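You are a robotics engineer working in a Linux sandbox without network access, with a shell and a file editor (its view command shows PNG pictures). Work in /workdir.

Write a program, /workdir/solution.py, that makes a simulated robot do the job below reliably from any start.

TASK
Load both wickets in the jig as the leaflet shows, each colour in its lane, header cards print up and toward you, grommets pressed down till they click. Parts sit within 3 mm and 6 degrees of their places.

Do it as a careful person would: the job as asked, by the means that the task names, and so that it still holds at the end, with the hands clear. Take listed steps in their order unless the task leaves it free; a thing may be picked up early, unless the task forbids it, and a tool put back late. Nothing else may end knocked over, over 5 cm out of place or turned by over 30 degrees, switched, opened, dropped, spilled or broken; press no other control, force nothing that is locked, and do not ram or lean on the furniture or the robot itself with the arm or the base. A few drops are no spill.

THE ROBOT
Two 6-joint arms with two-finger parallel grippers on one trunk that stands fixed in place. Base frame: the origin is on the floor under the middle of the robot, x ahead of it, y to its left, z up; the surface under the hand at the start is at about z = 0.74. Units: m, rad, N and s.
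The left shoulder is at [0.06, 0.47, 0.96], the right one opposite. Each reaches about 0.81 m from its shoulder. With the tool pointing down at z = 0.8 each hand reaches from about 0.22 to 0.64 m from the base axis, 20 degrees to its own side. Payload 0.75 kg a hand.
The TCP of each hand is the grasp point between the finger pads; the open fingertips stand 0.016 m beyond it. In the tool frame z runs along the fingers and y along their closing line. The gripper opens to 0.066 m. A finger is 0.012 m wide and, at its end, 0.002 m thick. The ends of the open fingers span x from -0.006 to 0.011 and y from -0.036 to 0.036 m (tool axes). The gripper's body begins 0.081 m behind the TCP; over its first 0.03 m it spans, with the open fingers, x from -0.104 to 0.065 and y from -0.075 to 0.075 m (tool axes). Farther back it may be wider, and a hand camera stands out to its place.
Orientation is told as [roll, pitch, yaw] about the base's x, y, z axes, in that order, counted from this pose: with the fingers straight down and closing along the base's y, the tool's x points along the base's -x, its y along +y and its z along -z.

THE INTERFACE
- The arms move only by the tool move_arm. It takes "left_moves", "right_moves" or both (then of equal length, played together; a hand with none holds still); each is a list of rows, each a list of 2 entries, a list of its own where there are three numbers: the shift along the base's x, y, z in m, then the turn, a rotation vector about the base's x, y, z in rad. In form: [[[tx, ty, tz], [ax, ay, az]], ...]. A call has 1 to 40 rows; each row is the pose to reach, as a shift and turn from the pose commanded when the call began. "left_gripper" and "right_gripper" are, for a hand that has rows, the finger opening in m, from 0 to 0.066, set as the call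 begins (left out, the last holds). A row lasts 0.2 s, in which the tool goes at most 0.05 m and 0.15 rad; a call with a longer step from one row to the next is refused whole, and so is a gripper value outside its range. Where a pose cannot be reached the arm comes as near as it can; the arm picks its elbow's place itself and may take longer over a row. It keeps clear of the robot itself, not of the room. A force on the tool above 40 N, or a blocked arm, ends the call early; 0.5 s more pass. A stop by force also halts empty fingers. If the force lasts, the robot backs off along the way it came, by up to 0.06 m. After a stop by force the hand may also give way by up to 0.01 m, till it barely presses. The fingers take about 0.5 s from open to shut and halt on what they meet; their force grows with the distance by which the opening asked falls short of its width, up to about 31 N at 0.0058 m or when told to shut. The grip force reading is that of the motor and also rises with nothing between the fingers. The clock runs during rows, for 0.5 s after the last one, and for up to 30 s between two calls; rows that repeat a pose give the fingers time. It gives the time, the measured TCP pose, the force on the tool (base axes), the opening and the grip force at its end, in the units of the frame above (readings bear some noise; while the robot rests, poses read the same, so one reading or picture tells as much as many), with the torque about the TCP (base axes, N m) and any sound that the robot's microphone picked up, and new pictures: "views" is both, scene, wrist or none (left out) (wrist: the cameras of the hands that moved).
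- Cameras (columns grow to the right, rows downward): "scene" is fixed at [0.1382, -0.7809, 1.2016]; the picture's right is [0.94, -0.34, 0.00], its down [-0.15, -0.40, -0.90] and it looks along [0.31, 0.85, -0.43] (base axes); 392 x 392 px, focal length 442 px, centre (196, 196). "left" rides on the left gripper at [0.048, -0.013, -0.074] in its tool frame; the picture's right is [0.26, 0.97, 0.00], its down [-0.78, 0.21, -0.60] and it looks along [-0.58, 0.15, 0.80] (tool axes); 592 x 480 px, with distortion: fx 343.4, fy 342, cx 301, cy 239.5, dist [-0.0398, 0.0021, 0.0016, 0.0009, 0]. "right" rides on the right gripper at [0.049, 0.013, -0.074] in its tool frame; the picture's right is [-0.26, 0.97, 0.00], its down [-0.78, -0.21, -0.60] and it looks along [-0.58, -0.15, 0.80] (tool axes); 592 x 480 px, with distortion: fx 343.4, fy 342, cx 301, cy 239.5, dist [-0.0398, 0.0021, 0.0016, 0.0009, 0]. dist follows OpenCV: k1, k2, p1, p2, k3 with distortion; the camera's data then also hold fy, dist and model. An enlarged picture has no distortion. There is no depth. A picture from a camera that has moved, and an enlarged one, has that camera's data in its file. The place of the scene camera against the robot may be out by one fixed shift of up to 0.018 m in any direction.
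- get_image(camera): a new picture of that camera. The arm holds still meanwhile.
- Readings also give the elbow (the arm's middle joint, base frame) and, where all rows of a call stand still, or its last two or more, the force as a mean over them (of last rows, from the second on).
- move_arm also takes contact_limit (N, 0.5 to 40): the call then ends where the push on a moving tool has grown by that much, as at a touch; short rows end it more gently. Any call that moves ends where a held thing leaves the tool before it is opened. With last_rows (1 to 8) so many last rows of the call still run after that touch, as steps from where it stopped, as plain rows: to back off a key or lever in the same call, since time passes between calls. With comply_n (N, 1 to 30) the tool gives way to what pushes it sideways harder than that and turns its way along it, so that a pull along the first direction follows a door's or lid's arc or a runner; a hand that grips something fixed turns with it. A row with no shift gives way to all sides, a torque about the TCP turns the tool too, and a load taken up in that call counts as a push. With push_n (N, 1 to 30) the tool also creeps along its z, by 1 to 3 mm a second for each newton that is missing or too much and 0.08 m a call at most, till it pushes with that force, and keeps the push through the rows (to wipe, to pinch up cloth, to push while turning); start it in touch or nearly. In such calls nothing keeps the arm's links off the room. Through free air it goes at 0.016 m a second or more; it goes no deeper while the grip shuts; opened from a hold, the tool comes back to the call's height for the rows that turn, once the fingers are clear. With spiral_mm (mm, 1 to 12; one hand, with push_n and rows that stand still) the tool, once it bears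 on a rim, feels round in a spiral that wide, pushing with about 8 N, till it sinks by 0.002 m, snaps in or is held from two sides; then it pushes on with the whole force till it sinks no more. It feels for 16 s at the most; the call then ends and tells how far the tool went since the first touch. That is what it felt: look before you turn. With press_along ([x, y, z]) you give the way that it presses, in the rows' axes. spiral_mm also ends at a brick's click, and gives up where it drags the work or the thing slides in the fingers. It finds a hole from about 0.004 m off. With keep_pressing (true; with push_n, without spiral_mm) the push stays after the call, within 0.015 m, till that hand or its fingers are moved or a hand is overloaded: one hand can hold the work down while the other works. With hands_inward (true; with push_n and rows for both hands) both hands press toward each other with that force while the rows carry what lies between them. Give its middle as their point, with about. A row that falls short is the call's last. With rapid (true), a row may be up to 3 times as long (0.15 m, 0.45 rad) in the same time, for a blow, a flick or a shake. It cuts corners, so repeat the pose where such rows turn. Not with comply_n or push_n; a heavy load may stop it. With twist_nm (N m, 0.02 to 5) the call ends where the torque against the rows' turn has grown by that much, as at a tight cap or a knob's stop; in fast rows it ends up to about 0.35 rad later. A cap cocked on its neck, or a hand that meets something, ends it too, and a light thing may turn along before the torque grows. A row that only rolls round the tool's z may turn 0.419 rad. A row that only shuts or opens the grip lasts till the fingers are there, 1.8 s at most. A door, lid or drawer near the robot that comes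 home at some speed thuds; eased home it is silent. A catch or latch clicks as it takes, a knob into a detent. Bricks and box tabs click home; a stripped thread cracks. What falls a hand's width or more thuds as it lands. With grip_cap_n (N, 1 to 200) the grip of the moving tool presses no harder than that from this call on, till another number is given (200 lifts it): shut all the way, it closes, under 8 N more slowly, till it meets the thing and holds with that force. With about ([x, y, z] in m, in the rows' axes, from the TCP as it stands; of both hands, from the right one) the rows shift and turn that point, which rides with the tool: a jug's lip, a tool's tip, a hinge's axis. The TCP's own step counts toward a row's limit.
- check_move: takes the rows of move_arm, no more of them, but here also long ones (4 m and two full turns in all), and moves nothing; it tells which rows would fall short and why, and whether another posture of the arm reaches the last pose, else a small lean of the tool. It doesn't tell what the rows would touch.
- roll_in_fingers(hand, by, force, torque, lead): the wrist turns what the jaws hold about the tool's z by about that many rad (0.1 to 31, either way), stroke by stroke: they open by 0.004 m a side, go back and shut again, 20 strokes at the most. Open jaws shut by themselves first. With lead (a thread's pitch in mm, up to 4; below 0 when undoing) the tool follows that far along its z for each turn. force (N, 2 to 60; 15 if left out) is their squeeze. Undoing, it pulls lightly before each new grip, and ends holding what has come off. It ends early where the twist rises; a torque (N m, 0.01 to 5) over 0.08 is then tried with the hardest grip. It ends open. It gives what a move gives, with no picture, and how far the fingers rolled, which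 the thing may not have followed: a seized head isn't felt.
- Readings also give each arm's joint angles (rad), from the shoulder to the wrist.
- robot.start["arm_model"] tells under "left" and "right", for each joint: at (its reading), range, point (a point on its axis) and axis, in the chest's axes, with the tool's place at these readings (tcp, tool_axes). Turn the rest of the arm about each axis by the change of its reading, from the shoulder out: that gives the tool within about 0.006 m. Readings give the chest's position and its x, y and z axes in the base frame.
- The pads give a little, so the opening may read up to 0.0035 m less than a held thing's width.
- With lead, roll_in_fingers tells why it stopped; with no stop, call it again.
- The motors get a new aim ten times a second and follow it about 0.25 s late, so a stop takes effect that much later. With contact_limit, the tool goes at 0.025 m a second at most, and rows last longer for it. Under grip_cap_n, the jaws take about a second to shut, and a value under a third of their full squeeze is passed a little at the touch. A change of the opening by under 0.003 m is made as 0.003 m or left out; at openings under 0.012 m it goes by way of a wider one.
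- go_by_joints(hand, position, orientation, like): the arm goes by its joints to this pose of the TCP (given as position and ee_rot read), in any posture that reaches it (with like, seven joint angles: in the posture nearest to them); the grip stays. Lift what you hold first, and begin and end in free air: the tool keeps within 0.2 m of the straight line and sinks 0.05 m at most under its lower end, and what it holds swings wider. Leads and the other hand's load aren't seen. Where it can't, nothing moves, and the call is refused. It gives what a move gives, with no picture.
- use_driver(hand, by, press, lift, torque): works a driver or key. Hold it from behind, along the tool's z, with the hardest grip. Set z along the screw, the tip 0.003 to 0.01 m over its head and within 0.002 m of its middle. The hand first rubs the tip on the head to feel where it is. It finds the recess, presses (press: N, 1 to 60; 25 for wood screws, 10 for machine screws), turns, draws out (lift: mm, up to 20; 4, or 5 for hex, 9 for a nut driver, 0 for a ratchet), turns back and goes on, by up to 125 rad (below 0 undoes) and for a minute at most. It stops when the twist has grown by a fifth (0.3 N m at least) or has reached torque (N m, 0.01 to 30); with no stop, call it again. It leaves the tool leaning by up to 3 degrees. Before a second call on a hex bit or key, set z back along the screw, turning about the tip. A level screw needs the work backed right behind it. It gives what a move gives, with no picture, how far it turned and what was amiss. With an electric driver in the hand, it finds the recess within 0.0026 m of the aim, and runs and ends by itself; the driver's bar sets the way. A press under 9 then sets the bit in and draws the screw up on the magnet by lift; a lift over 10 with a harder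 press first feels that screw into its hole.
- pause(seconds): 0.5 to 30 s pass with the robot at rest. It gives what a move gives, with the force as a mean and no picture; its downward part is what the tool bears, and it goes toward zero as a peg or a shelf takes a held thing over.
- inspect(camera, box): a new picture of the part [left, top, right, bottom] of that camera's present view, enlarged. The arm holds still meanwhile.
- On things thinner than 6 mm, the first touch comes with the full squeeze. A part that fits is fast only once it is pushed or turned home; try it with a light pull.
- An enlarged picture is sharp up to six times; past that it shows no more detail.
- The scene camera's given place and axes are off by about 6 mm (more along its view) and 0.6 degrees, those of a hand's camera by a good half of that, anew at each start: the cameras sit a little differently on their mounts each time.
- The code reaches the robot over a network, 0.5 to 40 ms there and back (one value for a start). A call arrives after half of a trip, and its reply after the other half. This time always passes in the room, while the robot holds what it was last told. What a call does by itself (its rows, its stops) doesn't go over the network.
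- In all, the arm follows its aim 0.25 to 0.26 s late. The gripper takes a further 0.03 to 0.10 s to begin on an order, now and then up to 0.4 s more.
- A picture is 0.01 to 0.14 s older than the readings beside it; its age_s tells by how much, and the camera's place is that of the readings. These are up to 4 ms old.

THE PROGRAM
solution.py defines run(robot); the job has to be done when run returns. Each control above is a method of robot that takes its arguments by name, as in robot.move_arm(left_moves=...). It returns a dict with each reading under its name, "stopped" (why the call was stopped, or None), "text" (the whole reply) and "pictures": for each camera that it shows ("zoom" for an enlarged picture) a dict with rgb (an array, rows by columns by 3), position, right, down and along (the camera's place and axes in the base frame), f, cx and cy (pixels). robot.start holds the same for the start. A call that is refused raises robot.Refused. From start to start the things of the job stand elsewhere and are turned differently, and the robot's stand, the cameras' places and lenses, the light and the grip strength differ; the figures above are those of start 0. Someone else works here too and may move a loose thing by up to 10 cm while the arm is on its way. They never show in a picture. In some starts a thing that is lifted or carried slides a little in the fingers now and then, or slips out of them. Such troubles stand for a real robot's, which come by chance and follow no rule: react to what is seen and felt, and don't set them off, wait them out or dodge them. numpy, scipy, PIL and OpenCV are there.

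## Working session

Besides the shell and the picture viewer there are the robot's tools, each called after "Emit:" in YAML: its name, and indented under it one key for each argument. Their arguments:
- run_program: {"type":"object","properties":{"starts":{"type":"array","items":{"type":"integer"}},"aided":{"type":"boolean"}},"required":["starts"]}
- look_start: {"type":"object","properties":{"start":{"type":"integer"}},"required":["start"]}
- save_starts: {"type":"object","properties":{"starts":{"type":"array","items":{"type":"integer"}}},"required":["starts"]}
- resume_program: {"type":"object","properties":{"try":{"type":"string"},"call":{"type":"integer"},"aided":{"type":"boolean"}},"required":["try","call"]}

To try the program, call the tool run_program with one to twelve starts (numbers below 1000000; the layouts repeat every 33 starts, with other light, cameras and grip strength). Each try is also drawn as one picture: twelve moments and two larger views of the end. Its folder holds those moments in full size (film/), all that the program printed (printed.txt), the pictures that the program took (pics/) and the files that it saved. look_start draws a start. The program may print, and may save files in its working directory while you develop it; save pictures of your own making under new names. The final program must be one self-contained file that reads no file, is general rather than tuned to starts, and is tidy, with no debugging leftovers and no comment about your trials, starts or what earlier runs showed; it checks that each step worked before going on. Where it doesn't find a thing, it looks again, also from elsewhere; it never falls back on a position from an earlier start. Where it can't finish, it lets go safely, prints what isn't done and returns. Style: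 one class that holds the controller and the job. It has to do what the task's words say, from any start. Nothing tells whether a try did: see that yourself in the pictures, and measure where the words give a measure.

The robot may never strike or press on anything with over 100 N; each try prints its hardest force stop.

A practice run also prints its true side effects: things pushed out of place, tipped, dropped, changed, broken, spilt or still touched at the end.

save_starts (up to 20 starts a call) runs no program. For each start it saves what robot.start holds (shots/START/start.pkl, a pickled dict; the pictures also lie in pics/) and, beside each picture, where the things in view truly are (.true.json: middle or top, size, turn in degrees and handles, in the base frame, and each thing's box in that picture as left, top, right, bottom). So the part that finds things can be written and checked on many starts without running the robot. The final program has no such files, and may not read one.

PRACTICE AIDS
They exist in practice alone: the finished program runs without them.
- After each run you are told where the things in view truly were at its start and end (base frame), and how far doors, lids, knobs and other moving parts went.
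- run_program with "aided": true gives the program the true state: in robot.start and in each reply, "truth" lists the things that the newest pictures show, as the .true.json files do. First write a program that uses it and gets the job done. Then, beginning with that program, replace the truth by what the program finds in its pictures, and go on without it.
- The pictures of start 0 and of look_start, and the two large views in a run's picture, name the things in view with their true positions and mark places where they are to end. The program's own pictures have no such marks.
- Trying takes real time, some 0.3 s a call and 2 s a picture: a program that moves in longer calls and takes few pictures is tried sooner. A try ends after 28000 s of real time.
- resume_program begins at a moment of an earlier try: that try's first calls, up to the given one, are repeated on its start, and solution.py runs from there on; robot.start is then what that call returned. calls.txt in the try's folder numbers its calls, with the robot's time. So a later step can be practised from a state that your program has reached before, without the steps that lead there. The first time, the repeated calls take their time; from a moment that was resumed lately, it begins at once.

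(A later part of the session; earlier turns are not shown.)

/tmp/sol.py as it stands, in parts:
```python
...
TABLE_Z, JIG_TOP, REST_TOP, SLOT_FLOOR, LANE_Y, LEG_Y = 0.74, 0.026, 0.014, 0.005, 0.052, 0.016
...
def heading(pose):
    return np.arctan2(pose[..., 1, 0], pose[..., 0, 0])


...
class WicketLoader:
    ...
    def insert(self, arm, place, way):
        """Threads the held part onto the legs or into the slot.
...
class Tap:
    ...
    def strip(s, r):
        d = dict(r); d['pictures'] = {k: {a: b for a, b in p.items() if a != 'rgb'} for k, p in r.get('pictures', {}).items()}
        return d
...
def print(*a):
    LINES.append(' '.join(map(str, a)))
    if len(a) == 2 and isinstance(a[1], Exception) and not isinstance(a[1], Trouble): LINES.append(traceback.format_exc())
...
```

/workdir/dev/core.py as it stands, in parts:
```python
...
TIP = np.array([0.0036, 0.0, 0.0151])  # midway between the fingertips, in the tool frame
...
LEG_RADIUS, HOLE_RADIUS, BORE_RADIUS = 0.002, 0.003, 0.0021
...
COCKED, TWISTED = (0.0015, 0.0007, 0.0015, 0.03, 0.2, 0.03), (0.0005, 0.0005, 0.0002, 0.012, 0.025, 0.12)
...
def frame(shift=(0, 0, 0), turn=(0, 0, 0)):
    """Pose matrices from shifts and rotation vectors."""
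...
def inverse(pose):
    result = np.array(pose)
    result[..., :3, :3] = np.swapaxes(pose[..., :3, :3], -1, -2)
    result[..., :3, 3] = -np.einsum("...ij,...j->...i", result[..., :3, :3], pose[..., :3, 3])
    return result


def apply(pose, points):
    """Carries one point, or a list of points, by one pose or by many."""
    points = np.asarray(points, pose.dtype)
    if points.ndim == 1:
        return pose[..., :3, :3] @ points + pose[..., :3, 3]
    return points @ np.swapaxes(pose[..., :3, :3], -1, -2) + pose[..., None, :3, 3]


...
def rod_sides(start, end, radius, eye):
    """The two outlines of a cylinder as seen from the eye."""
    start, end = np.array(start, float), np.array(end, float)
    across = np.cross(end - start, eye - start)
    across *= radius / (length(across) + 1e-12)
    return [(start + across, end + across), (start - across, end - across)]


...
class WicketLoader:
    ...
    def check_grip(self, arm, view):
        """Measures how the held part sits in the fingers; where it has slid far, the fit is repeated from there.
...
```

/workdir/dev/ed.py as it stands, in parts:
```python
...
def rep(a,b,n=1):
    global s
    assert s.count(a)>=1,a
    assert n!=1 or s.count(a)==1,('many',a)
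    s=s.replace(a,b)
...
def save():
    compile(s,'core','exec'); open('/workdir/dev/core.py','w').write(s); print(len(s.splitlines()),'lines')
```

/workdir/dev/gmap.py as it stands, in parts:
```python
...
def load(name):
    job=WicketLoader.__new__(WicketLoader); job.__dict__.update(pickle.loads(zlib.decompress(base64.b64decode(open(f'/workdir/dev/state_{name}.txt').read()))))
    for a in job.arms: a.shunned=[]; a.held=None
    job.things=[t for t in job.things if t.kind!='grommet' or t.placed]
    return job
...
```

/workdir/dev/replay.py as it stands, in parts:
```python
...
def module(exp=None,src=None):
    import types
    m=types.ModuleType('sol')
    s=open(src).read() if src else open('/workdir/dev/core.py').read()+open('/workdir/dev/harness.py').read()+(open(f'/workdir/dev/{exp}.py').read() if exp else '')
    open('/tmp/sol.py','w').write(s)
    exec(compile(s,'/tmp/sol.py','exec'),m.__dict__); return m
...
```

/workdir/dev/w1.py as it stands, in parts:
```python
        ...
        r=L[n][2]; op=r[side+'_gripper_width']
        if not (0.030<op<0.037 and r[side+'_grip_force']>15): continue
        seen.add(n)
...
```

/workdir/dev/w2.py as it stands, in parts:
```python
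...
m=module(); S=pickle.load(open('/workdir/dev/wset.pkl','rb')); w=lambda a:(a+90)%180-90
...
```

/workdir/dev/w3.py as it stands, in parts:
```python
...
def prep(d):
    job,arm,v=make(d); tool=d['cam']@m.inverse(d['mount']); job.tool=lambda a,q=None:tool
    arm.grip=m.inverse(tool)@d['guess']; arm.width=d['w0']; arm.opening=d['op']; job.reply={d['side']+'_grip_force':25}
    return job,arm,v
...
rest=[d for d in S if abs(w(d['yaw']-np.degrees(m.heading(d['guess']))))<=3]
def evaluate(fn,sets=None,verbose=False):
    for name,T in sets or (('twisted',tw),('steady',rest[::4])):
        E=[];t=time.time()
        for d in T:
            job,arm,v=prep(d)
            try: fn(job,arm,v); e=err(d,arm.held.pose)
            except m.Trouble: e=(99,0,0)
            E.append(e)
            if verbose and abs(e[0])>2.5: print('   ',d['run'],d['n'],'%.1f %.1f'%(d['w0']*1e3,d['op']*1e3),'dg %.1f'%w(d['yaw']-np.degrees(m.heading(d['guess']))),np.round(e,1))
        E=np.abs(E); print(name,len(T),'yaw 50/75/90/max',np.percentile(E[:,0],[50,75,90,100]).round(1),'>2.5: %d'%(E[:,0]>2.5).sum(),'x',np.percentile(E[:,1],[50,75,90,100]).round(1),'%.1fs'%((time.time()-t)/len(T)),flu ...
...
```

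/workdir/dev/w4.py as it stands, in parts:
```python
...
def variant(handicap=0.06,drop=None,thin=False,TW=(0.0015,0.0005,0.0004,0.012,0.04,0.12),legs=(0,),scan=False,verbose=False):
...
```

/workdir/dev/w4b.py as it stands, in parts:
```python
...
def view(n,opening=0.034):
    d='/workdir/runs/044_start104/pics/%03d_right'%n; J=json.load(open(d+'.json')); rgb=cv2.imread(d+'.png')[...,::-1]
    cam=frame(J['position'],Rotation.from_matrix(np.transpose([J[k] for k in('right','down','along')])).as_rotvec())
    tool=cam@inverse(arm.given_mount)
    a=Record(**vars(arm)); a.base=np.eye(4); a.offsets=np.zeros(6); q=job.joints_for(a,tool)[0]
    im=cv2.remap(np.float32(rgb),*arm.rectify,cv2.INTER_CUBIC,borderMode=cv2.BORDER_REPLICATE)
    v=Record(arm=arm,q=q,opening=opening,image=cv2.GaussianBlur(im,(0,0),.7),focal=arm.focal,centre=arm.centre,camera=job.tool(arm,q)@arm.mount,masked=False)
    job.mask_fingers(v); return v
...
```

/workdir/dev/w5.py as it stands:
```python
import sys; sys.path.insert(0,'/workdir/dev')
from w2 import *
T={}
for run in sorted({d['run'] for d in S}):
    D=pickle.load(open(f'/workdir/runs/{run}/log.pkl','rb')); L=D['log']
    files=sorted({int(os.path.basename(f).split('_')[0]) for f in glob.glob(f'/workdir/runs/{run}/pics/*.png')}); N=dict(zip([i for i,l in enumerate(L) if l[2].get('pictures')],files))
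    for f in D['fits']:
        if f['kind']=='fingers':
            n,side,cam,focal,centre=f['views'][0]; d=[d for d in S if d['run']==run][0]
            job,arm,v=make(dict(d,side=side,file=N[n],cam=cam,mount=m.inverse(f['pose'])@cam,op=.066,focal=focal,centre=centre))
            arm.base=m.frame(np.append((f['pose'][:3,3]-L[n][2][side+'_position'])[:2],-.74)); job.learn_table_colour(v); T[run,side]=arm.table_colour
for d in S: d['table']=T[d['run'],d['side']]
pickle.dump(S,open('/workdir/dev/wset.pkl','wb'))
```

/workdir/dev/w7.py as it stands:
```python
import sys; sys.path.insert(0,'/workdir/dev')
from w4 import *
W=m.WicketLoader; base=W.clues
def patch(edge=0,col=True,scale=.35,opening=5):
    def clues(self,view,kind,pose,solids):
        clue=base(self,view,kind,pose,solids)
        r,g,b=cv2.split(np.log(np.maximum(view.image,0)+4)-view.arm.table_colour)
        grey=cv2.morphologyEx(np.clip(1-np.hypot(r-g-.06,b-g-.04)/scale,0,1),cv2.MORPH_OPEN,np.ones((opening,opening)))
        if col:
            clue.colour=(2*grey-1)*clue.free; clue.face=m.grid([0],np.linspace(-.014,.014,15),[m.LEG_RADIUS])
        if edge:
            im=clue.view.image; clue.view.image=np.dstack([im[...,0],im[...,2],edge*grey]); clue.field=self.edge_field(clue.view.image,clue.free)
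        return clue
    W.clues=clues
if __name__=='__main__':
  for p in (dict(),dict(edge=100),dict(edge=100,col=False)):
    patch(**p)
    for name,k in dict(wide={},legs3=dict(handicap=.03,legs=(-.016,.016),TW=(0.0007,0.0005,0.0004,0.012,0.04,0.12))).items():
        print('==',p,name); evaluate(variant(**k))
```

```bash
cd /workdir; cat > dev/w8.py <<'E'
import sys; sys.path.insert(0,'/workdir/dev')
from w7 import *
patch(edge=100,col=False)
f=variant(handicap=.03,legs=(-.016,.016),TW=(0.0007,0.0005,0.0004,0.012,0.04,0.12),verbose=True)
import io,contextlib
for d in tw+rest[::2]:
    job,arm,v=prep(d); s=io.StringIO()
    with contextlib.redirect_stdout(s): f(job,arm,v)
    e=err(d,arm.held.pose)
    if abs(e[0])>2: print(d['run'],d['n'],'true %.0f guess %.1f'%(w(d['yaw']),w(np.degrees(m.heading(d['guess'])))),'%.1f %.1f'%(d['w0']*1e3,d['op']*1e3),np.round(e,1),s.getvalue().replace("'","").replace(', 1.00','').strip())
E
python dev/w8.py
```

```text
033_start2 260 true -9 guess 0.1 34.3 34.3 [ 9.1 -0.9 -1.2] [(0.1, 0.58), (-0.4, 0.59), (2.6, 0.65), (2.1, 0.63)]
033_start2 314 true -10 guess 0.0 34.3 34.3 [10.5 -2.9 -1.8] [(0.5, 0.69), (0.5, 0.62), (0.7, 0.69), (0.7, 0.71)]
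033_start2 404 true -9 guess 0.0 34.3 34.1 [ 9.3 -3.5 -4.1] [(0.3, 0.60), (0.6, 0.57), (0.7, 0.55), (-0.1, 0.55)]
033_start6 303 true 6 guess -0.2 34.5 33.7 [-3.5 -0.3  0.1] [(0.9, 0.81), (4.0, 0.89), (2.5, 0.91), (4.2, 0.89)]
034_start10 95 true 4 guess 0.2 34.6 34.3 [-3.3 -0.9  0.4] [(0.7, 0.89), (3.2, 0.90), (2.3, 0.88), (2.6, 0.89)]
034_start10 120 true 3 guess -0.5 34.6 34.3 [-2.7 -0.2 -0.4] [(0.3, 0.89), (2.4, 0.91), (1.8, 0.92), (2.3, 0.92)]
035_start10 93 true 9 guess -0.1 34.6 34.3 [-2.1 -0.3 -0.5] [(0.6, 0.79), (6.9, 0.92), (5.3, 0.91), (5.3, 0.91)]
[(6.9, 0.93), (7.3, 0.93), (7.0, 0.92), (7.1, 0.93)]
036_start24 90 true -5 guess -0.1 34.6 34.6 [ 3.   1.1 -0.1] [(-0.6, 0.87), (-2.6, 0.89), (-0.9, 0.88), (-2.0, 0.91)]
036_start32 122 true -10 guess 0.1 34.5 34.0 [2.7 0.9 0.2] [(-0.4, 0.86), (-7.2, 0.90), (-7.6, 0.84), (-9.9, 0.87)]
[(-7.3, 0.90), (-7.7, 0.90), (-7.3, 0.90), (-7.3, 0.91)]
045_start105 97 true -6 guess 0.2 34.6 34.6 [2.2 1.  0.2] [(-0.2, 0.85), (-3.8, 0.92), (-0.1, 0.87), (-1.9, 0.84)]
050_start53 194 true -3 guess 0.0 34.6 34.6 [ 2.4 -0.7 -0.2] [(-0.6, 0.90), (-1.5, 0.90), (-1.0, 0.91), (-0.8, 0.91)]
050_start58 124 true -6 guess 0.1 34.6 34.6 [ 5.5  1.1 -0.3] [(-0.5, 0.91), (-4.1, 0.92), (-3.9, 0.92), (-4.7, 0.92)]
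058_start118 159 true -3 guess 0.1 34.7 34.7 [ 2.5 -1.1  0.8] [(-0.5, 0.85), (-3.4, 0.83), (-1.1, 0.86), (-0.8, 0.84)]
058_start119 204 true -4 guess -0.3 34.7 34.7 [ 2.9 -0.1  0.6] [(-1.1, 0.86), (-2.9, 0.89), (-1.8, 0.86), (-1.5, 0.86)]
066_start12 99 true 5 guess 0.3 34.8 34.4 [-4.3  1.1  1.8] [(0.7, 0.88), (2.4, 0.87), (2.5, 0.87), (2.7, 0.87)]
066_start15 205 true 10 guess 0.0 34.7 34.0 [-2.4  1.1 -0.1] [(0.7, 0.81), (7.6, 0.91), (9.5, 0.91), (7.1, 0.92)]
[(7.6, 0.91), (9.0, 0.90), (8.1, 0.91), (7.7, 0.93)]
033_start4 360 true 1 guess 0.1 34.6 34.6 [-2.1  0.8 -0.1] [(-0.3, 0.74), (-1.4, 0.75), (-1.6, 0.76), (-1.1, 0.80)]
035_start14 120 true -9 guess -9.5 34.6 34.6 [2.8 0.6 0.3] [(-9.1, 0.85), (-6.2, 0.89), (-9.1, 0.85), (-7.2, 0.88)]
036_start21 95 true -3 guess -0.2 34.5 34.5 [ 2.6  1.4 -0.1] [(-0.4, 0.91), (-1.1, 0.92), (-0.5, 0.91), (-0.6, 0.91)]
036_start32 179 true -2 guess 0.8 34.5 33.8 [2.8 0.8 0.7] [(0.8, 0.88), (-0.9, 0.85), (0.7, 0.87), (0.9, 0.87)]
050_start58 174 true -2 guess 0.4 34.6 34.2 [2.5 0.9 0.1] [(0.5, 0.93), (0.7, 0.94), (0.4, 0.93), (0.7, 0.95)]
058_start120 91 true -16 guess -15.4 34.8 34.8 [2.7 0.5 0.6] [(-15.4, 0.87), (-13.3, 0.91), (-15.9, 0.86), (-16.0, 0.85)]
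058_start123 112 true -2 guess 0.3 34.5 34.5 [ 2.2  0.7 -0.3] [(0.2, 0.89), (-2.3, 0.89), (0.4, 0.91), (0.0, 0.90)]
```

```bash
cd /workdir; cat > dev/w9.py <<'E'
import sys; sys.path.insert(0,'/workdir/dev')
from w7 import *
tw[:]=[d for d in tw if d['run']!='033_start2']
o=m.outline
def bar(k):
    m.outline=lambda kind,eye:(lambda e:e+e[:2]*(k-1)*(kind=='wicket'))(o(kind,eye))
L=dict(legs=(-.016,.016),TW=(0.0007,0.0005,0.0004,0.012,0.04,0.12))
todo=[(1,100,5,dict(L,handicap=.03)),(3,100,5,dict(L,handicap=.03)),(3,100,5,dict(L,handicap=.06)),(3,200,5,dict(L,handicap=.03)),(3,100,7,dict(L,handicap=.03)),(3,100,1,dict(L,handicap=.03)),(3,100,5,dict(handicap=.03)),(3,100,5,dict(handicap=.03,drop=0,**L))]
if __name__=='__main__':
  for k,e,op,v in todo[int(sys.argv[1])::2]:
    bar(k); patch(edge=e,col=False,opening=op); print('== bar',k,'gain',e,'open',op,v); evaluate(variant(**v))
E
(OMP_NUM_THREADS=1 python dev/w9.py 0 > /tmp/a0 & OMP_NUM_THREADS=1 python dev/w9.py 1 > /tmp/a1; wait); cat /tmp/a0 /tmp/a1
```

```text
== bar 1 gain 100 open 5 {'legs': (-0.016, 0.016), 'TW': (0.0007, 0.0005, 0.0004, 0.012, 0.04, 0.12), 'handicap': 0.03}
twisted 49 yaw 50/75/90/max [0.9 2.1 2.9 5.5] >2.5: 8 x [0.4 0.9 1.2 2.2] 0.4s
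steady 97 yaw 50/75/90/max [0.3 0.6 1.1 2.7] >2.5: 2 x [0.3 0.5 0.7 1.5] 0.2s
== bar 3 gain 100 open 5 {'legs': (-0.016, 0.016), 'TW': (0.0007, 0.0005, 0.0004, 0.012, 0.04, 0.12), 'handicap': 0.06}
twisted 49 yaw 50/75/90/max [0.6 1.5 2.7 9.9] >2.5: 5 x [0.4 0.7 1.3 2. ] 0.4s
steady 97 yaw 50/75/90/max [0.3 0.5 0.8 1.8] >2.5: 0 x [0.3 0.4 0.7 1.5] 0.3s
== bar 3 gain 100 open 7 {'legs': (-0.016, 0.016), 'TW': (0.0007, 0.0005, 0.0004, 0.012, 0.04, 0.12), 'handicap': 0.03}
twisted 49 yaw 50/75/90/max [0.6 1.6 3.2 5.3] >2.5: 6 x [0.4 0.6 1.3 2.3] 0.4s
steady 97 yaw 50/75/90/max [0.3 0.5 0.9 1.8] >2.5: 0 x [0.3 0.5 0.7 1.5] 0.3s
== bar 3 gain 100 open 5 {'handicap': 0.03}
twisted 49 yaw 50/75/90/max [0.6 1.4 2.6 9.9] >2.5: 5 x [0.4 0.6 1.2 2. ] 0.3s
steady 97 yaw 50/75/90/max [0.3 0.5 0.8 2. ] >2.5: 0 x [0.3 0.4 0.7 1.5] 0.2s
== bar 3 gain 100 open 5 {'legs': (-0.016, 0.016), 'TW': (0.0007, 0.0005, 0.0004, 0.012, 0.04, 0.12), 'handicap': 0.03}
twisted 49 yaw 50/75/90/max [0.6 1.5 2.4 9.9] >2.5: 4 x [0.4 0.7 1.2 2. ] 0.4s
steady 97 yaw 50/75/90/max [0.3 0.4 0.7 1.8] >2.5: 0 x [0.3 0.4 0.7 1.5] 0.3s
== bar 3 gain 200 open 5 {'legs': (-0.016, 0.016), 'TW': (0.0007, 0.0005, 0.0004, 0.012, 0.04, 0.12), 'handicap': 0.03}
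twisted 49 yaw 50/75/90/max [0.5 1.1 1.8 5.4] >2.5: 1 x [0.4 0.6 1.3 2.4] 0.5s
steady 97 yaw 50/75/90/max [0.3 0.5 0.9 1.7] >2.5: 0 x [0.3 0.5 0.7 1.5] 0.3s
== bar 3 gain 100 open 1 {'legs': (-0.016, 0.016), 'TW': (0.0007, 0.0005, 0.0004, 0.012, 0.04, 0.12), 'handicap': 0.03}
twisted 49 yaw 50/75/90/max [0.9 1.6 2.4 5.6] >2.5: 5 x [0.4 0.6 1.2 2.3] 0.4s
steady 97 yaw 50/75/90/max [0.3 0.5 1.  1.8] >2.5: 0 x [0.3 0.5 0.7 1.6] 0.3s
== bar 3 gain 100 open 5 {'handicap': 0.03, 'drop': 0, 'legs': (-0.016, 0.016), 'TW': (0.0007, 0.0005, 0.0004, 0.012, 0.04, 0.12)}
twisted 49 yaw 50/75/90/max [0.6 1.4 2.2 5.1] >2.5: 4 x [0.4 0.6 1.3 2.3] 0.4s
steady 97 yaw 50/75/90/max [0.3 0.4 0.7 1.8] >2.5: 0 x [0.3 0.4 0.7 1.5] 0.3s
```

```bash
cd /workdir; cat dev/t24.py; cat > dev/w10.py <<'E'
import sys; sys.path.insert(0,'/workdir/dev')
from w9 import *
todo=[(3,300,5,dict(L,handicap=.03)),(3,200,5,dict(handicap=.03)),(2,200,5,dict(handicap=.03)),(3,300,5,dict(handicap=.03)),(3,200,5,dict(handicap=.03,TW=(0.002,0.0005,0.0005,0.012,0.04,0.15))),(3,200,5,dict(handicap=.05))]
for k,e,op,v in todo[int(sys.argv[1])::2]:
    bar(k); patch(edge=e,col=False,opening=op); print('== bar',k,'gain',e,'open',op,v); evaluate(variant(**v),(('tw',tw),('rest',rest[1::2])))
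E
(OMP_NUM_THREADS=1 python dev/w10.py 0 > /tmp/a0 & OMP_NUM_THREADS=1 python dev/w10.py 1 > /tmp/a1; wait); cat /tmp/a0 /tmp/a1
```

```text
"""anyhow fit against re-dropped resting fit, for the FOUND flat parts of logged runs"""
import sys,json,re; sys.path.insert(0,'/workdir/dev')
from replay import *
from t13 import setup,m,J
J.update({'3':(.48,.15),'4':(.48,-.1)})
np.set_printoptions(precision=1,suppress=True)
for run in sys.argv[1:]:
  for d in sorted(glob.glob(f'/workdir/runs/{run}*')):
    run=os.path.basename(d); D=loadlog(run); o=np.array([*J[str(int(run.split('start')[1])%33)],.74])
    L=open(d+'/dev.txt').read().split('\n'); B=[i for i,l in enumerate(L) if 'best_fit' in l]
    for k,i in enumerate(B):
        if 'FOUND' not in L[i+1] or D['extra'][k]['kind'] not in m.FLAT: continue
        job,e,views=setup(run,k); kind=e['kind']
        n0=int(re.search(r'#(\d+)',L[i])[1]); cnt=len(re.findall(r' \d\.\d\d',L[i].split('->')[0])); got=np.array(re.search(r'\[([^\]]*)\] y',L[i+1].split('FOUND')[1])[1].split(),float)
        f=min(D['fits'][n0:n0+cnt],key=lambda f:np.abs((m.middle_of(kind,f['pose'])*1e3).round()-got).sum()-f['support'])
        pose=f['pose']; c=m.middle_of(kind,pose)
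        T=[t for v in e['views'] for t in D['log'][v[0]][2].get('truth') or [] if kind in t['name']]
        if not T: continue
        t=min(T,key=lambda t:np.linalg.norm(c+o-t['centre']))
        rel=m.relief_of(job.solids(without=job.of_kind('wicket','leaflet')),e['area'])
        g=job.dropped(kind,m.seats(kind)[0],np.array([[*c[:2],m.heading(pose)]]),rel)[0]
        a=job.fit_anyhow(kind,pose,views,1e-4); r=job.fit_resting(kind,g,views,.002)
        s=lambda p:'%s t%.0f'%((m.middle_of(kind,p)+o-t['centre'])*1e3,np.degrees(np.arccos(min(p[2,2],1))))
        print(run,e['views'][-1][0],kind[:4],'true t%d'%t['tilt'],'| any %.2f'%f['support'],s(pose),'| rest %.2f'%r.support,s(r.pose),'| d %.2f'%(r.support-f['support']),flush=True)
== bar 3 gain 300 open 5 {'legs': (-0.016, 0.016), 'TW': (0.0007, 0.0005, 0.0004, 0.012, 0.04, 0.12), 'handicap': 0.03}
tw 49 yaw 50/75/90/max [0.6 1.  1.5 2. ] >2.5: 0 x [0.3 0.6 1.2 2.4] 0.5s
rest 193 yaw 50/75/90/max [0.3 0.5 1.  2.2] >2.5: 0 x [0.3 0.5 0.8 2. ] 0.3s
== bar 2 gain 200 open 5 {'handicap': 0.03}
tw 49 yaw 50/75/90/max [0.6 1.1 2.1 5.5] >2.5: 2 x [0.3 0.5 1.1 2.4] 0.3s
rest 193 yaw 50/75/90/max [0.3 0.6 1.  2.3] >2.5: 0 x [0.3 0.5 0.7 1.8] 0.2s
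== bar 3 gain 200 open 5 {'handicap': 0.03, 'TW': (0.002, 0.0005, 0.0005, 0.012, 0.04, 0.15)}
tw 49 yaw 50/75/90/max [0.5 1.1 1.7 5.4] >2.5: 2 x [0.3 0.6 1.1 2.4] 0.3s
rest 193 yaw 50/75/90/max [0.3 0.5 1.  2.2] >2.5: 0 x [0.3 0.5 0.8 3.7] 0.2s
== bar 3 gain 200 open 5 {'handicap': 0.03}
tw 49 yaw 50/75/90/max [0.5 1.  1.8 5.4] >2.5: 2 x [0.4 0.6 1.1 2.4] 0.3s
rest 193 yaw 50/75/90/max [0.3 0.5 0.9 2.2] >2.5: 0 x [0.3 0.5 0.8 4. ] 0.2s
== bar 3 gain 300 open 5 {'handicap': 0.03}
tw 49 yaw 50/75/90/max [0.5 0.8 1.5 3.9] >2.5: 1 x [0.3 0.6 1.1 2.4] 0.4s
rest 193 yaw 50/75/90/max [0.3 0.5 1.  2.2] >2.5: 0 x [0.3 0.5 0.8 2.2] 0.2s
== bar 3 gain 200 open 5 {'handicap': 0.05}
tw 49 yaw 50/75/90/max [0.5 1.  1.8 5.4] >2.5: 3 x [0.4 0.6 1.1 2.4] 0.3s
rest 193 yaw 50/75/90/max [0.3 0.5 0.9 2.2] >2.5: 0 x [0.3 0.5 0.8 4. ] 0.2s
```

```bash
cd /workdir; grep -n "pinch = thing" -A1 dev/core*.py dev/final_v*.py | cut -c1-170; sed -e 's/0.030<op<0.037/0.001<op<0.007/' -e 's/wset.pkl/wset1.pkl/' dev/w1.py > dev/w1b.py; python dev/w1b.py | cut -c1-200; sed -e 's/wset.pkl/wset1.pkl/' -e "s/^T={}/T={}; S=pickle.load(open('\/workdir\/dev\/wset1.pkl','rb'))/" dev/w5.py > dev/w5b.py; python dev/w5b.py
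```

```text
dev/core.py:1605:                pinch = thing.pose @ frame((0, 0, apply(inverse(arm.grip), TIP)[2]))
dev/core.py-1606-                slips.insert(0 if arm.width < LEG_Y else 2, (TWISTED, pinch))
--
dev/final_v3.py:1571:                pinch = thing.pose @ frame((0, 0, apply(inverse(arm.grip), TIP)[2]))
dev/final_v3.py-1572-                slips.insert(0 if arm.width < LEG_Y else 2, (TWISTED, pinch))
252 67
0 252 [0.1 0.9 2.  4.2]
033_start4 182 2.4 2.4 dg 3.0 tilt 2 ['0.4/1.00']
033_start4 208 2.4 2.4 dg 3.2 tilt 0 ['-0.3/0.95']
033_start4 232 2.4 2.4 dg 3.3 tilt 0 ['0.2/0.96']
034_start12 465 2.6 2.6 dg -3.1 tilt 1 ['-0.2/0.89', '-0.1/0.89']
034_start12 481 2.6 2.6 dg -4.2 tilt 1 ['-0.8/0.97', '-1.4/0.97']
047_start45 535 2.6 2.6 dg -4.2 tilt 0 ['-1.2/0.97', '-2.2/0.99', '-2.7/0.97', '-2.3/0.98', '-2.4/0.98', '-2.3/0.99']
057_start73 183 2.6 2.6 dg -3.1 tilt 1 ['-0.2/0.82', '-0.4/0.83', '-0.1/0.81']
058_start116 219 2.4 2.4 dg -3.9 tilt 0 ['-1.1/0.97', '-2.2/0.97', '-3.0/0.96']
```

```bash
cd /workdir; cat > dev/w10.py <<'E'
import sys; sys.path.insert(0,'/workdir/dev')
from w9 import *
todo=[(1,300,5,dict(handicap=.03)),(1,450,5,dict(handicap=.02)),(2,300,5,dict(handicap=.03)),(3,450,5,dict(handicap=.03))]
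for k,e,op,v in todo[int(sys.argv[1])::2]:
    bar(k); patch(edge=e,col=False,opening=op); print('== bar',k,'gain',e,'open',op,v); evaluate(variant(**v),(('tw',tw),('rest',rest[1::2])))
E
(OMP_NUM_THREADS=1 python dev/w10.py 0 > /tmp/a0 & OMP_NUM_THREADS=1 python dev/w10.py 1 > /tmp/a1; wait); cat /tmp/a0 /tmp/a1; cat dev/ed.py
```

```text
== bar 1 gain 300 open 5 {'handicap': 0.03}
tw 49 yaw 50/75/90/max [ 0.7  1.3  3.4 10.1] >2.5: 7 x [0.4 0.7 1.8 4. ] 0.3s
rest 193 yaw 50/75/90/max [0.3 0.6 1.1 2.6] >2.5: 1 x [0.3 0.5 0.8 1.8] 0.2s
== bar 2 gain 300 open 5 {'handicap': 0.03}
tw 49 yaw 50/75/90/max [0.6 1.2 1.8 9.8] >2.5: 2 x [0.3 0.6 1.2 3.1] 0.3s
rest 193 yaw 50/75/90/max [0.3 0.6 1.  2.2] >2.5: 0 x [0.3 0.5 0.8 3.4] 0.2s
== bar 1 gain 450 open 5 {'handicap': 0.02}
tw 49 yaw 50/75/90/max [ 0.9  1.6  9.3 10.3] >2.5: 9 x [0.5 1.  2.5 4. ] 0.3s
rest 193 yaw 50/75/90/max [0.3 0.6 1.  2. ] >2.5: 0 x [0.3 0.7 1.  2.3] 0.2s
== bar 3 gain 450 open 5 {'handicap': 0.03}
tw 49 yaw 50/75/90/max [ 0.6  1.   1.8 10.2] >2.5: 2 x [0.4 0.7 1.4 3.4] 0.3s
rest 193 yaw 50/75/90/max [0.4 0.6 1.  2.2] >2.5: 0 x [0.3 0.5 0.9 2. ] 0.2s
import re
s=open('/workdir/dev/core.py').read()
def rep(a,b,n=1):
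    global s
    assert s.count(a)>=1,a
    assert n!=1 or s.count(a)==1,('many',a)
    s=s.replace(a,b)
def method(name,new):
    global s
    m=re.search(r'(    @staticmethod\n)?    def %s\(.*?\n(?=\n    (def |@|# ---)|\n\ndef )'%name,s,re.S)
    assert m,name
    s=s[:m.start()]+new.strip('\n')+'\n'+s[m.end():] if new else s[:m.start()]+s[m.end()+1:]
def save():
    compile(s,'core','exec'); open('/workdir/dev/core.py','w').write(s); print(len(s.splitlines()),'lines')
```

```bash
cd /workdir; cp dev/core.py dev/core_v4a.py; cat > /tmp/e.py <<'E'
import sys; sys.path.insert(0,'/workdir/dev')
import ed
from ed import rep,method,save
rep("""COCKED, TWISTED = (0.0015, 0.0007, 0.0015, 0.03, 0.2, 0.03), (0.0005, 0.0005, 0.0002, 0.012, 0.025, 0.12)""",
    """COCKED, TWISTED = (0.0015, 0.0007, 0.0015, 0.03, 0.2, 0.03), (0.0015, 0.0005, 0.0004, 0.012, 0.04, 0.12)""")
rep("""        edges = rod_sides((0, -0.013, LEG_RADIUS), (0, 0.013, LEG_RADIUS), LEG_RADIUS, eye)
""","""        bar = rod_sides((0, -0.013, LEG_RADIUS), (0, 0.013, LEG_RADIUS), LEG_RADIUS, eye)
        edges = 3 * bar  # it counts thrice, since it alone shows a twist
""")
rep('''    @staticmethod
    def likeness(view, kind):
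        """How well each pixel has the thing's colour, from -1 to 1; 0 where the fingers are."""
        red, green, blue = cv2.split(np.log(np.maximum(view.image, 0) + 4) - view.arm.table_colour)
        want_red, want_blue, darkest = COLOURS[kind]
        red, blue, strength = red - green, blue - green, float(np.hypot(want_red, want_blue))
''','''    @staticmethod
    def tints(view):
        """Each pixel's colour against the table's, as in COLOURS."""
        red, green, blue = cv2.split(np.log(np.maximum(view.image, 0) + 4) - view.arm.table_colour)
        return red - green, blue - green, green

    def likeness(self, view, kind):
        """How well each pixel has the thing's colour, from -1 to 1; 0 where the fingers are."""
        (red, blue, green), (want_red, want_blue, darkest) = self.tints(view), COLOURS[kind]
        strength = float(np.hypot(want_red, want_blue))
''')
rep('''        if kind == "wicket":  # the glints along the wire would pass for its edges
            clue.view = Record(**vars(view))
            clue.view.image = cv2.morphologyEx(view.image, cv2.MORPH_OPEN, np.ones((5, 5)))
''','''        if kind == "wicket":
            clue.view, image = Record(**vars(view)), view.image.copy()
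            if view.arm.held and view.arm.held.kind == kind:  # its greyness sets the steel off from wood and labels
                red, blue, _ = self.tints(view)
                image[..., 1] = 300 * np.maximum(1 - np.hypot(red - GREY[0], blue - GREY[1]) / 0.35, 0)
            clue.view.image = cv2.morphologyEx(image, cv2.MORPH_OPEN, np.ones((5, 5)))  # glints would pass for edges
''')
rep('''COLOURS = {"jig": (0.25, -0.30, -0.9), "holder": (0.30, -0.28, -0.9), "rest": (0.28, -0.23, -0.9),
           "backing": (0.33, -0.38, -0.9), "blue": (-0.31, 0.28, -0.7), "pink": (0.35, 0.15, -0.6),
           "header": (0.06, 0.04, 0.2), "leaflet": (0.06, 0.04, 0.05), "grommet": (0.92, -0.03, -1.9)}''',
'''GREY = (0.06, 0.04)
COLOURS = {"jig": (0.25, -0.30, -0.9), "holder": (0.30, -0.28, -0.9), "rest": (0.28, -0.23, -0.9),
           "backing": (0.33, -0.38, -0.9), "blue": (-0.31, 0.28, -0.7), "pink": (0.35, 0.15, -0.6),
           "header": (*GREY, 0.2), "leaflet": (*GREY, 0.05), "grommet": (0.92, -0.03, -1.9)}''')
rep("""pinch = thing.pose @ frame((0, 0, apply(inverse(arm.grip), TIP)[2]))""","""pinch = thing.pose @ frame(apply(inverse(arm.grip), TIP))""")
rep("""scores[0] + (0.06 if wire else 0.02) > max(scores)""","""scores[0] + (0.03 if wire else 0.02) > max(scores)""")
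save()
E
python /tmp/e.py
cat > dev/w11.py <<'E'
import sys; sys.path.insert(0,'/workdir/dev')
import w3,w2
from w3 import *
if sys.argv[1]=='old':
    mm=module(src='/workdir/dev/core_v4a.py'); vars(m).update(vars(mm))
S1=pickle.load(open('/workdir/dev/wset1.pkl','rb'))
f=lambda job,arm,v:job.check_grip(arm,v)
evaluate(f,(('tw',[d for d in tw if d['run']!='033_start2']),('rest',rest[::2]),('one',S1)),verbose=sys.argv[1]!='old')
E
(OMP_NUM_THREADS=1 python dev/w11.py old > /tmp/a0 2>&1 & sleep 3; OMP_NUM_THREADS=1 python dev/w11.py new > /tmp/a1 2>&1; wait); cat /tmp/a0 /tmp/a1
```

```text
1976 lines
tw 49 yaw 50/75/90/max [ 3.9  6.4  9.8 10.5] >2.5: 34 x [0.9 1.9 3.  3.9] 0.2s
rest 193 yaw 50/75/90/max [0.4 0.6 1.1 3.2] >2.5: 2 x [0.3 0.5 0.7 1.7] 0.2s
one 252 yaw 50/75/90/max [1.1 1.7 2.2 3.7] >2.5: 16 x [1.2 1.7 2.2 3.4] 0.2s
    066_start12 99 34.8 34.4 dg 4.7 [-3.9  1.1  1.8]
tw 49 yaw 50/75/90/max [0.5 0.8 1.7 3.9] >2.5: 1 x [0.3 0.5 1.1 2.4] 0.3s
    036_start32 179 34.5 33.8 dg -2.8 [2.8 0.9 0.8]
rest 193 yaw 50/75/90/max [0.3 0.5 0.9 2.8] >2.5: 1 x [0.3 0.6 0.9 4.3] 0.2s
    033_start4 93 2.4 2.4 dg 1.6 [-3.   1.8 -1.5]
    033_start4 208 2.4 2.4 dg 3.2 [-2.6  2.  -1.5]
    033_start4 273 2.4 2.4 dg 2.8 [-3.2  2.1 -1.3]
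    033_start6 410 2.6 2.6 dg -0.8 [3.2 1.8 1.7]
    034_start12 481 2.6 2.6 dg -4.2 [2.8 1.8 2.9]
    034_start13 148 2.6 2.6 dg 0.3 [-3.   2.5 -1. ]
    035_start13 146 2.6 2.6 dg -0.5 [-3.1  2.4 -0.8]
    035_start13 149 2.6 2.6 dg 0.4 [-2.9  3.4 -1.5]
    036_start29 245 2.5 2.5 dg -0.0 [3.6 3.3 2.4]
    036_start31 168 2.4 2.4 dg -0.1 [3.2 3.7 1.9]
    047_start56 164 2.5 2.5 dg -1.1 [-3.2  1.3  0.3]
    057_start70 116 2.5 2.5 dg 0.0 [-2.8  3.1 -1.7]
    057_start82 168 2.5 2.5 dg -2.0 [3.  2.6 0.7]
    058_start112 139 2.5 2.5 dg 0.4 [-3.2  2.7 -0.7]
    058_start112 142 2.5 2.5 dg 0.0 [-2.8  3.2 -2.6]
    058_start121 157 2.6 2.6 dg -0.4 [3.5 3.5 1.6]
    062_start143 238 2.5 2.5 dg 0.2 [3.3 3.8 2.6]
    062_start149 212 2.5 2.5 dg 0.3 [3.2 3.6 4. ]
    062_start153 193 2.5 2.5 dg -0.0 [3.8 5.3 4.2]
    062_start153 216 2.5 2.5 dg -0.4 [3.1 3.9 3.7]
    065_start1 256 2.5 2.5 dg -1.0 [3.  2.9 2. ]
    065_start17 171 2.9 2.9 dg -0.1 [3.3 3.5 2.8]
    066_start1 228 2.5 2.5 dg 0.2 [3.3 2.7 0.7]
    066_start18 188 2.5 2.5 dg -1.1 [2.9 3.6 2.1]
one 252 yaw 50/75/90/max [0.9 1.6 2.4 3.8] >2.5: 24 x [1.4 2.1 2.8 5.3] 0.2s
```

```bash
cd /workdir; cat > /tmp/e.py <<'E'
import sys; sys.path.insert(0,'/workdir/dev')
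from ed import rep,method,save
rep("(0.0015, 0.0005, 0.0004, 0.012, 0.04, 0.12)","(0.0005, 0.0005, 0.0002, 0.012, 0.025, 0.12)")
rep("""            if wire:  # held by one leg, it most likely twists about that
                pinch = thing.pose @ frame(apply(inverse(arm.grip), TIP))
                slips.insert(0 if arm.width < LEG_Y else 2, (TWISTED, pinch))
""","""            if wire:  # it may twist about a leg that is held, and most likely does where that is only one
                _, aside, height = apply(inverse(arm.grip), TIP)
                twists = [(TWISTED, thing.pose @ frame((0, y, height))) for y in (LEG_Y, -LEG_Y)
                          if abs(y - aside) < 1.5 * LEG_Y]
                slips = twists + slips if len(twists) == 1 else slips + twists
""")
save()
E
python /tmp/e.py
cat > dev/w11.py <<'E'
import sys; sys.path.insert(0,'/workdir/dev')
import w3,w2
from w3 import *
S1=pickle.load(open('/workdir/dev/wset1.pkl','rb'))
f=lambda job,arm,v:job.check_grip(arm,v)
for T in [(0.0005, 0.0005, 0.0002, 0.012, 0.025, 0.12),(0.0003, 0.0003, 0.0002, 0.008, 0.015, 0.12),(0.0007,0.0005,0.0004,0.012,0.04,0.12),(0.0003, 0.0003, 0.0001, 0.008, 0.025, 0.06)][int(sys.argv[1])::2]:
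    m.TWISTED=T; print(T)
    evaluate(f,(('tw',[d for d in tw if d['run']!='033_start2']),('rest',rest[::3]),('one',S1)))
E
(OMP_NUM_THREADS=1 python dev/w11.py 0 > /tmp/a0 2>&1 & sleep 3; OMP_NUM_THREADS=1 python dev/w11.py 1 > /tmp/a1 2>&1; wait); cat /tmp/a0 /tmp/a1
```

```text
1978 lines
(0.0005, 0.0005, 0.0002, 0.012, 0.025, 0.12)
tw 49 yaw 50/75/90/max [0.5 0.9 1.4 2.9] >2.5: 1 x [0.4 0.5 1.2 2.4] 0.4s
rest 129 yaw 50/75/90/max [0.4 0.6 1.  1.7] >2.5: 0 x [0.3 0.5 0.8 2.1] 0.2s
one 252 yaw 50/75/90/max [0.9 1.7 2.4 3.8] >2.5: 24 x [1.4 2.  2.7 5.3] 0.2s
(0.0007, 0.0005, 0.0004, 0.012, 0.04, 0.12)
tw 49 yaw 50/75/90/max [0.6 0.9 1.5 2.1] >2.5: 0 x [0.3 0.5 1.2 2.4] 0.4s
rest 129 yaw 50/75/90/max [0.4 0.6 1.  1.7] >2.5: 0 x [0.3 0.5 0.8 2.1] 0.2s
one 252 yaw 50/75/90/max [0.9 1.6 2.4 3.8] >2.5: 23 x [1.4 2.1 2.7 5.3] 0.2s
(0.0003, 0.0003, 0.0002, 0.008, 0.015, 0.12)
tw 49 yaw 50/75/90/max [0.5 0.9 1.3 2.6] >2.5: 1 x [0.3 0.5 1.1 2.4] 0.4s
rest 129 yaw 50/75/90/max [0.3 0.6 0.9 1.6] >2.5: 0 x [0.3 0.5 0.8 2.1] 0.2s
one 252 yaw 50/75/90/max [1.  1.6 2.4 3.8] >2.5: 22 x [1.3 2.  2.7 5.3] 0.2s
(0.0003, 0.0003, 0.0001, 0.008, 0.025, 0.06)
tw 49 yaw 50/75/90/max [ 0.5  0.9  1.4 10. ] >2.5: 1 x [0.3 0.6 1.6 3.4] 0.4s
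rest 129 yaw 50/75/90/max [0.4 0.6 0.9 1.7] >2.5: 0 x [0.3 0.5 0.8 2.1] 0.2s
one 252 yaw 50/75/90/max [1.  1.6 2.4 3.8] >2.5: 24 x [1.4 2.  2.8 5.3] 0.2s
```

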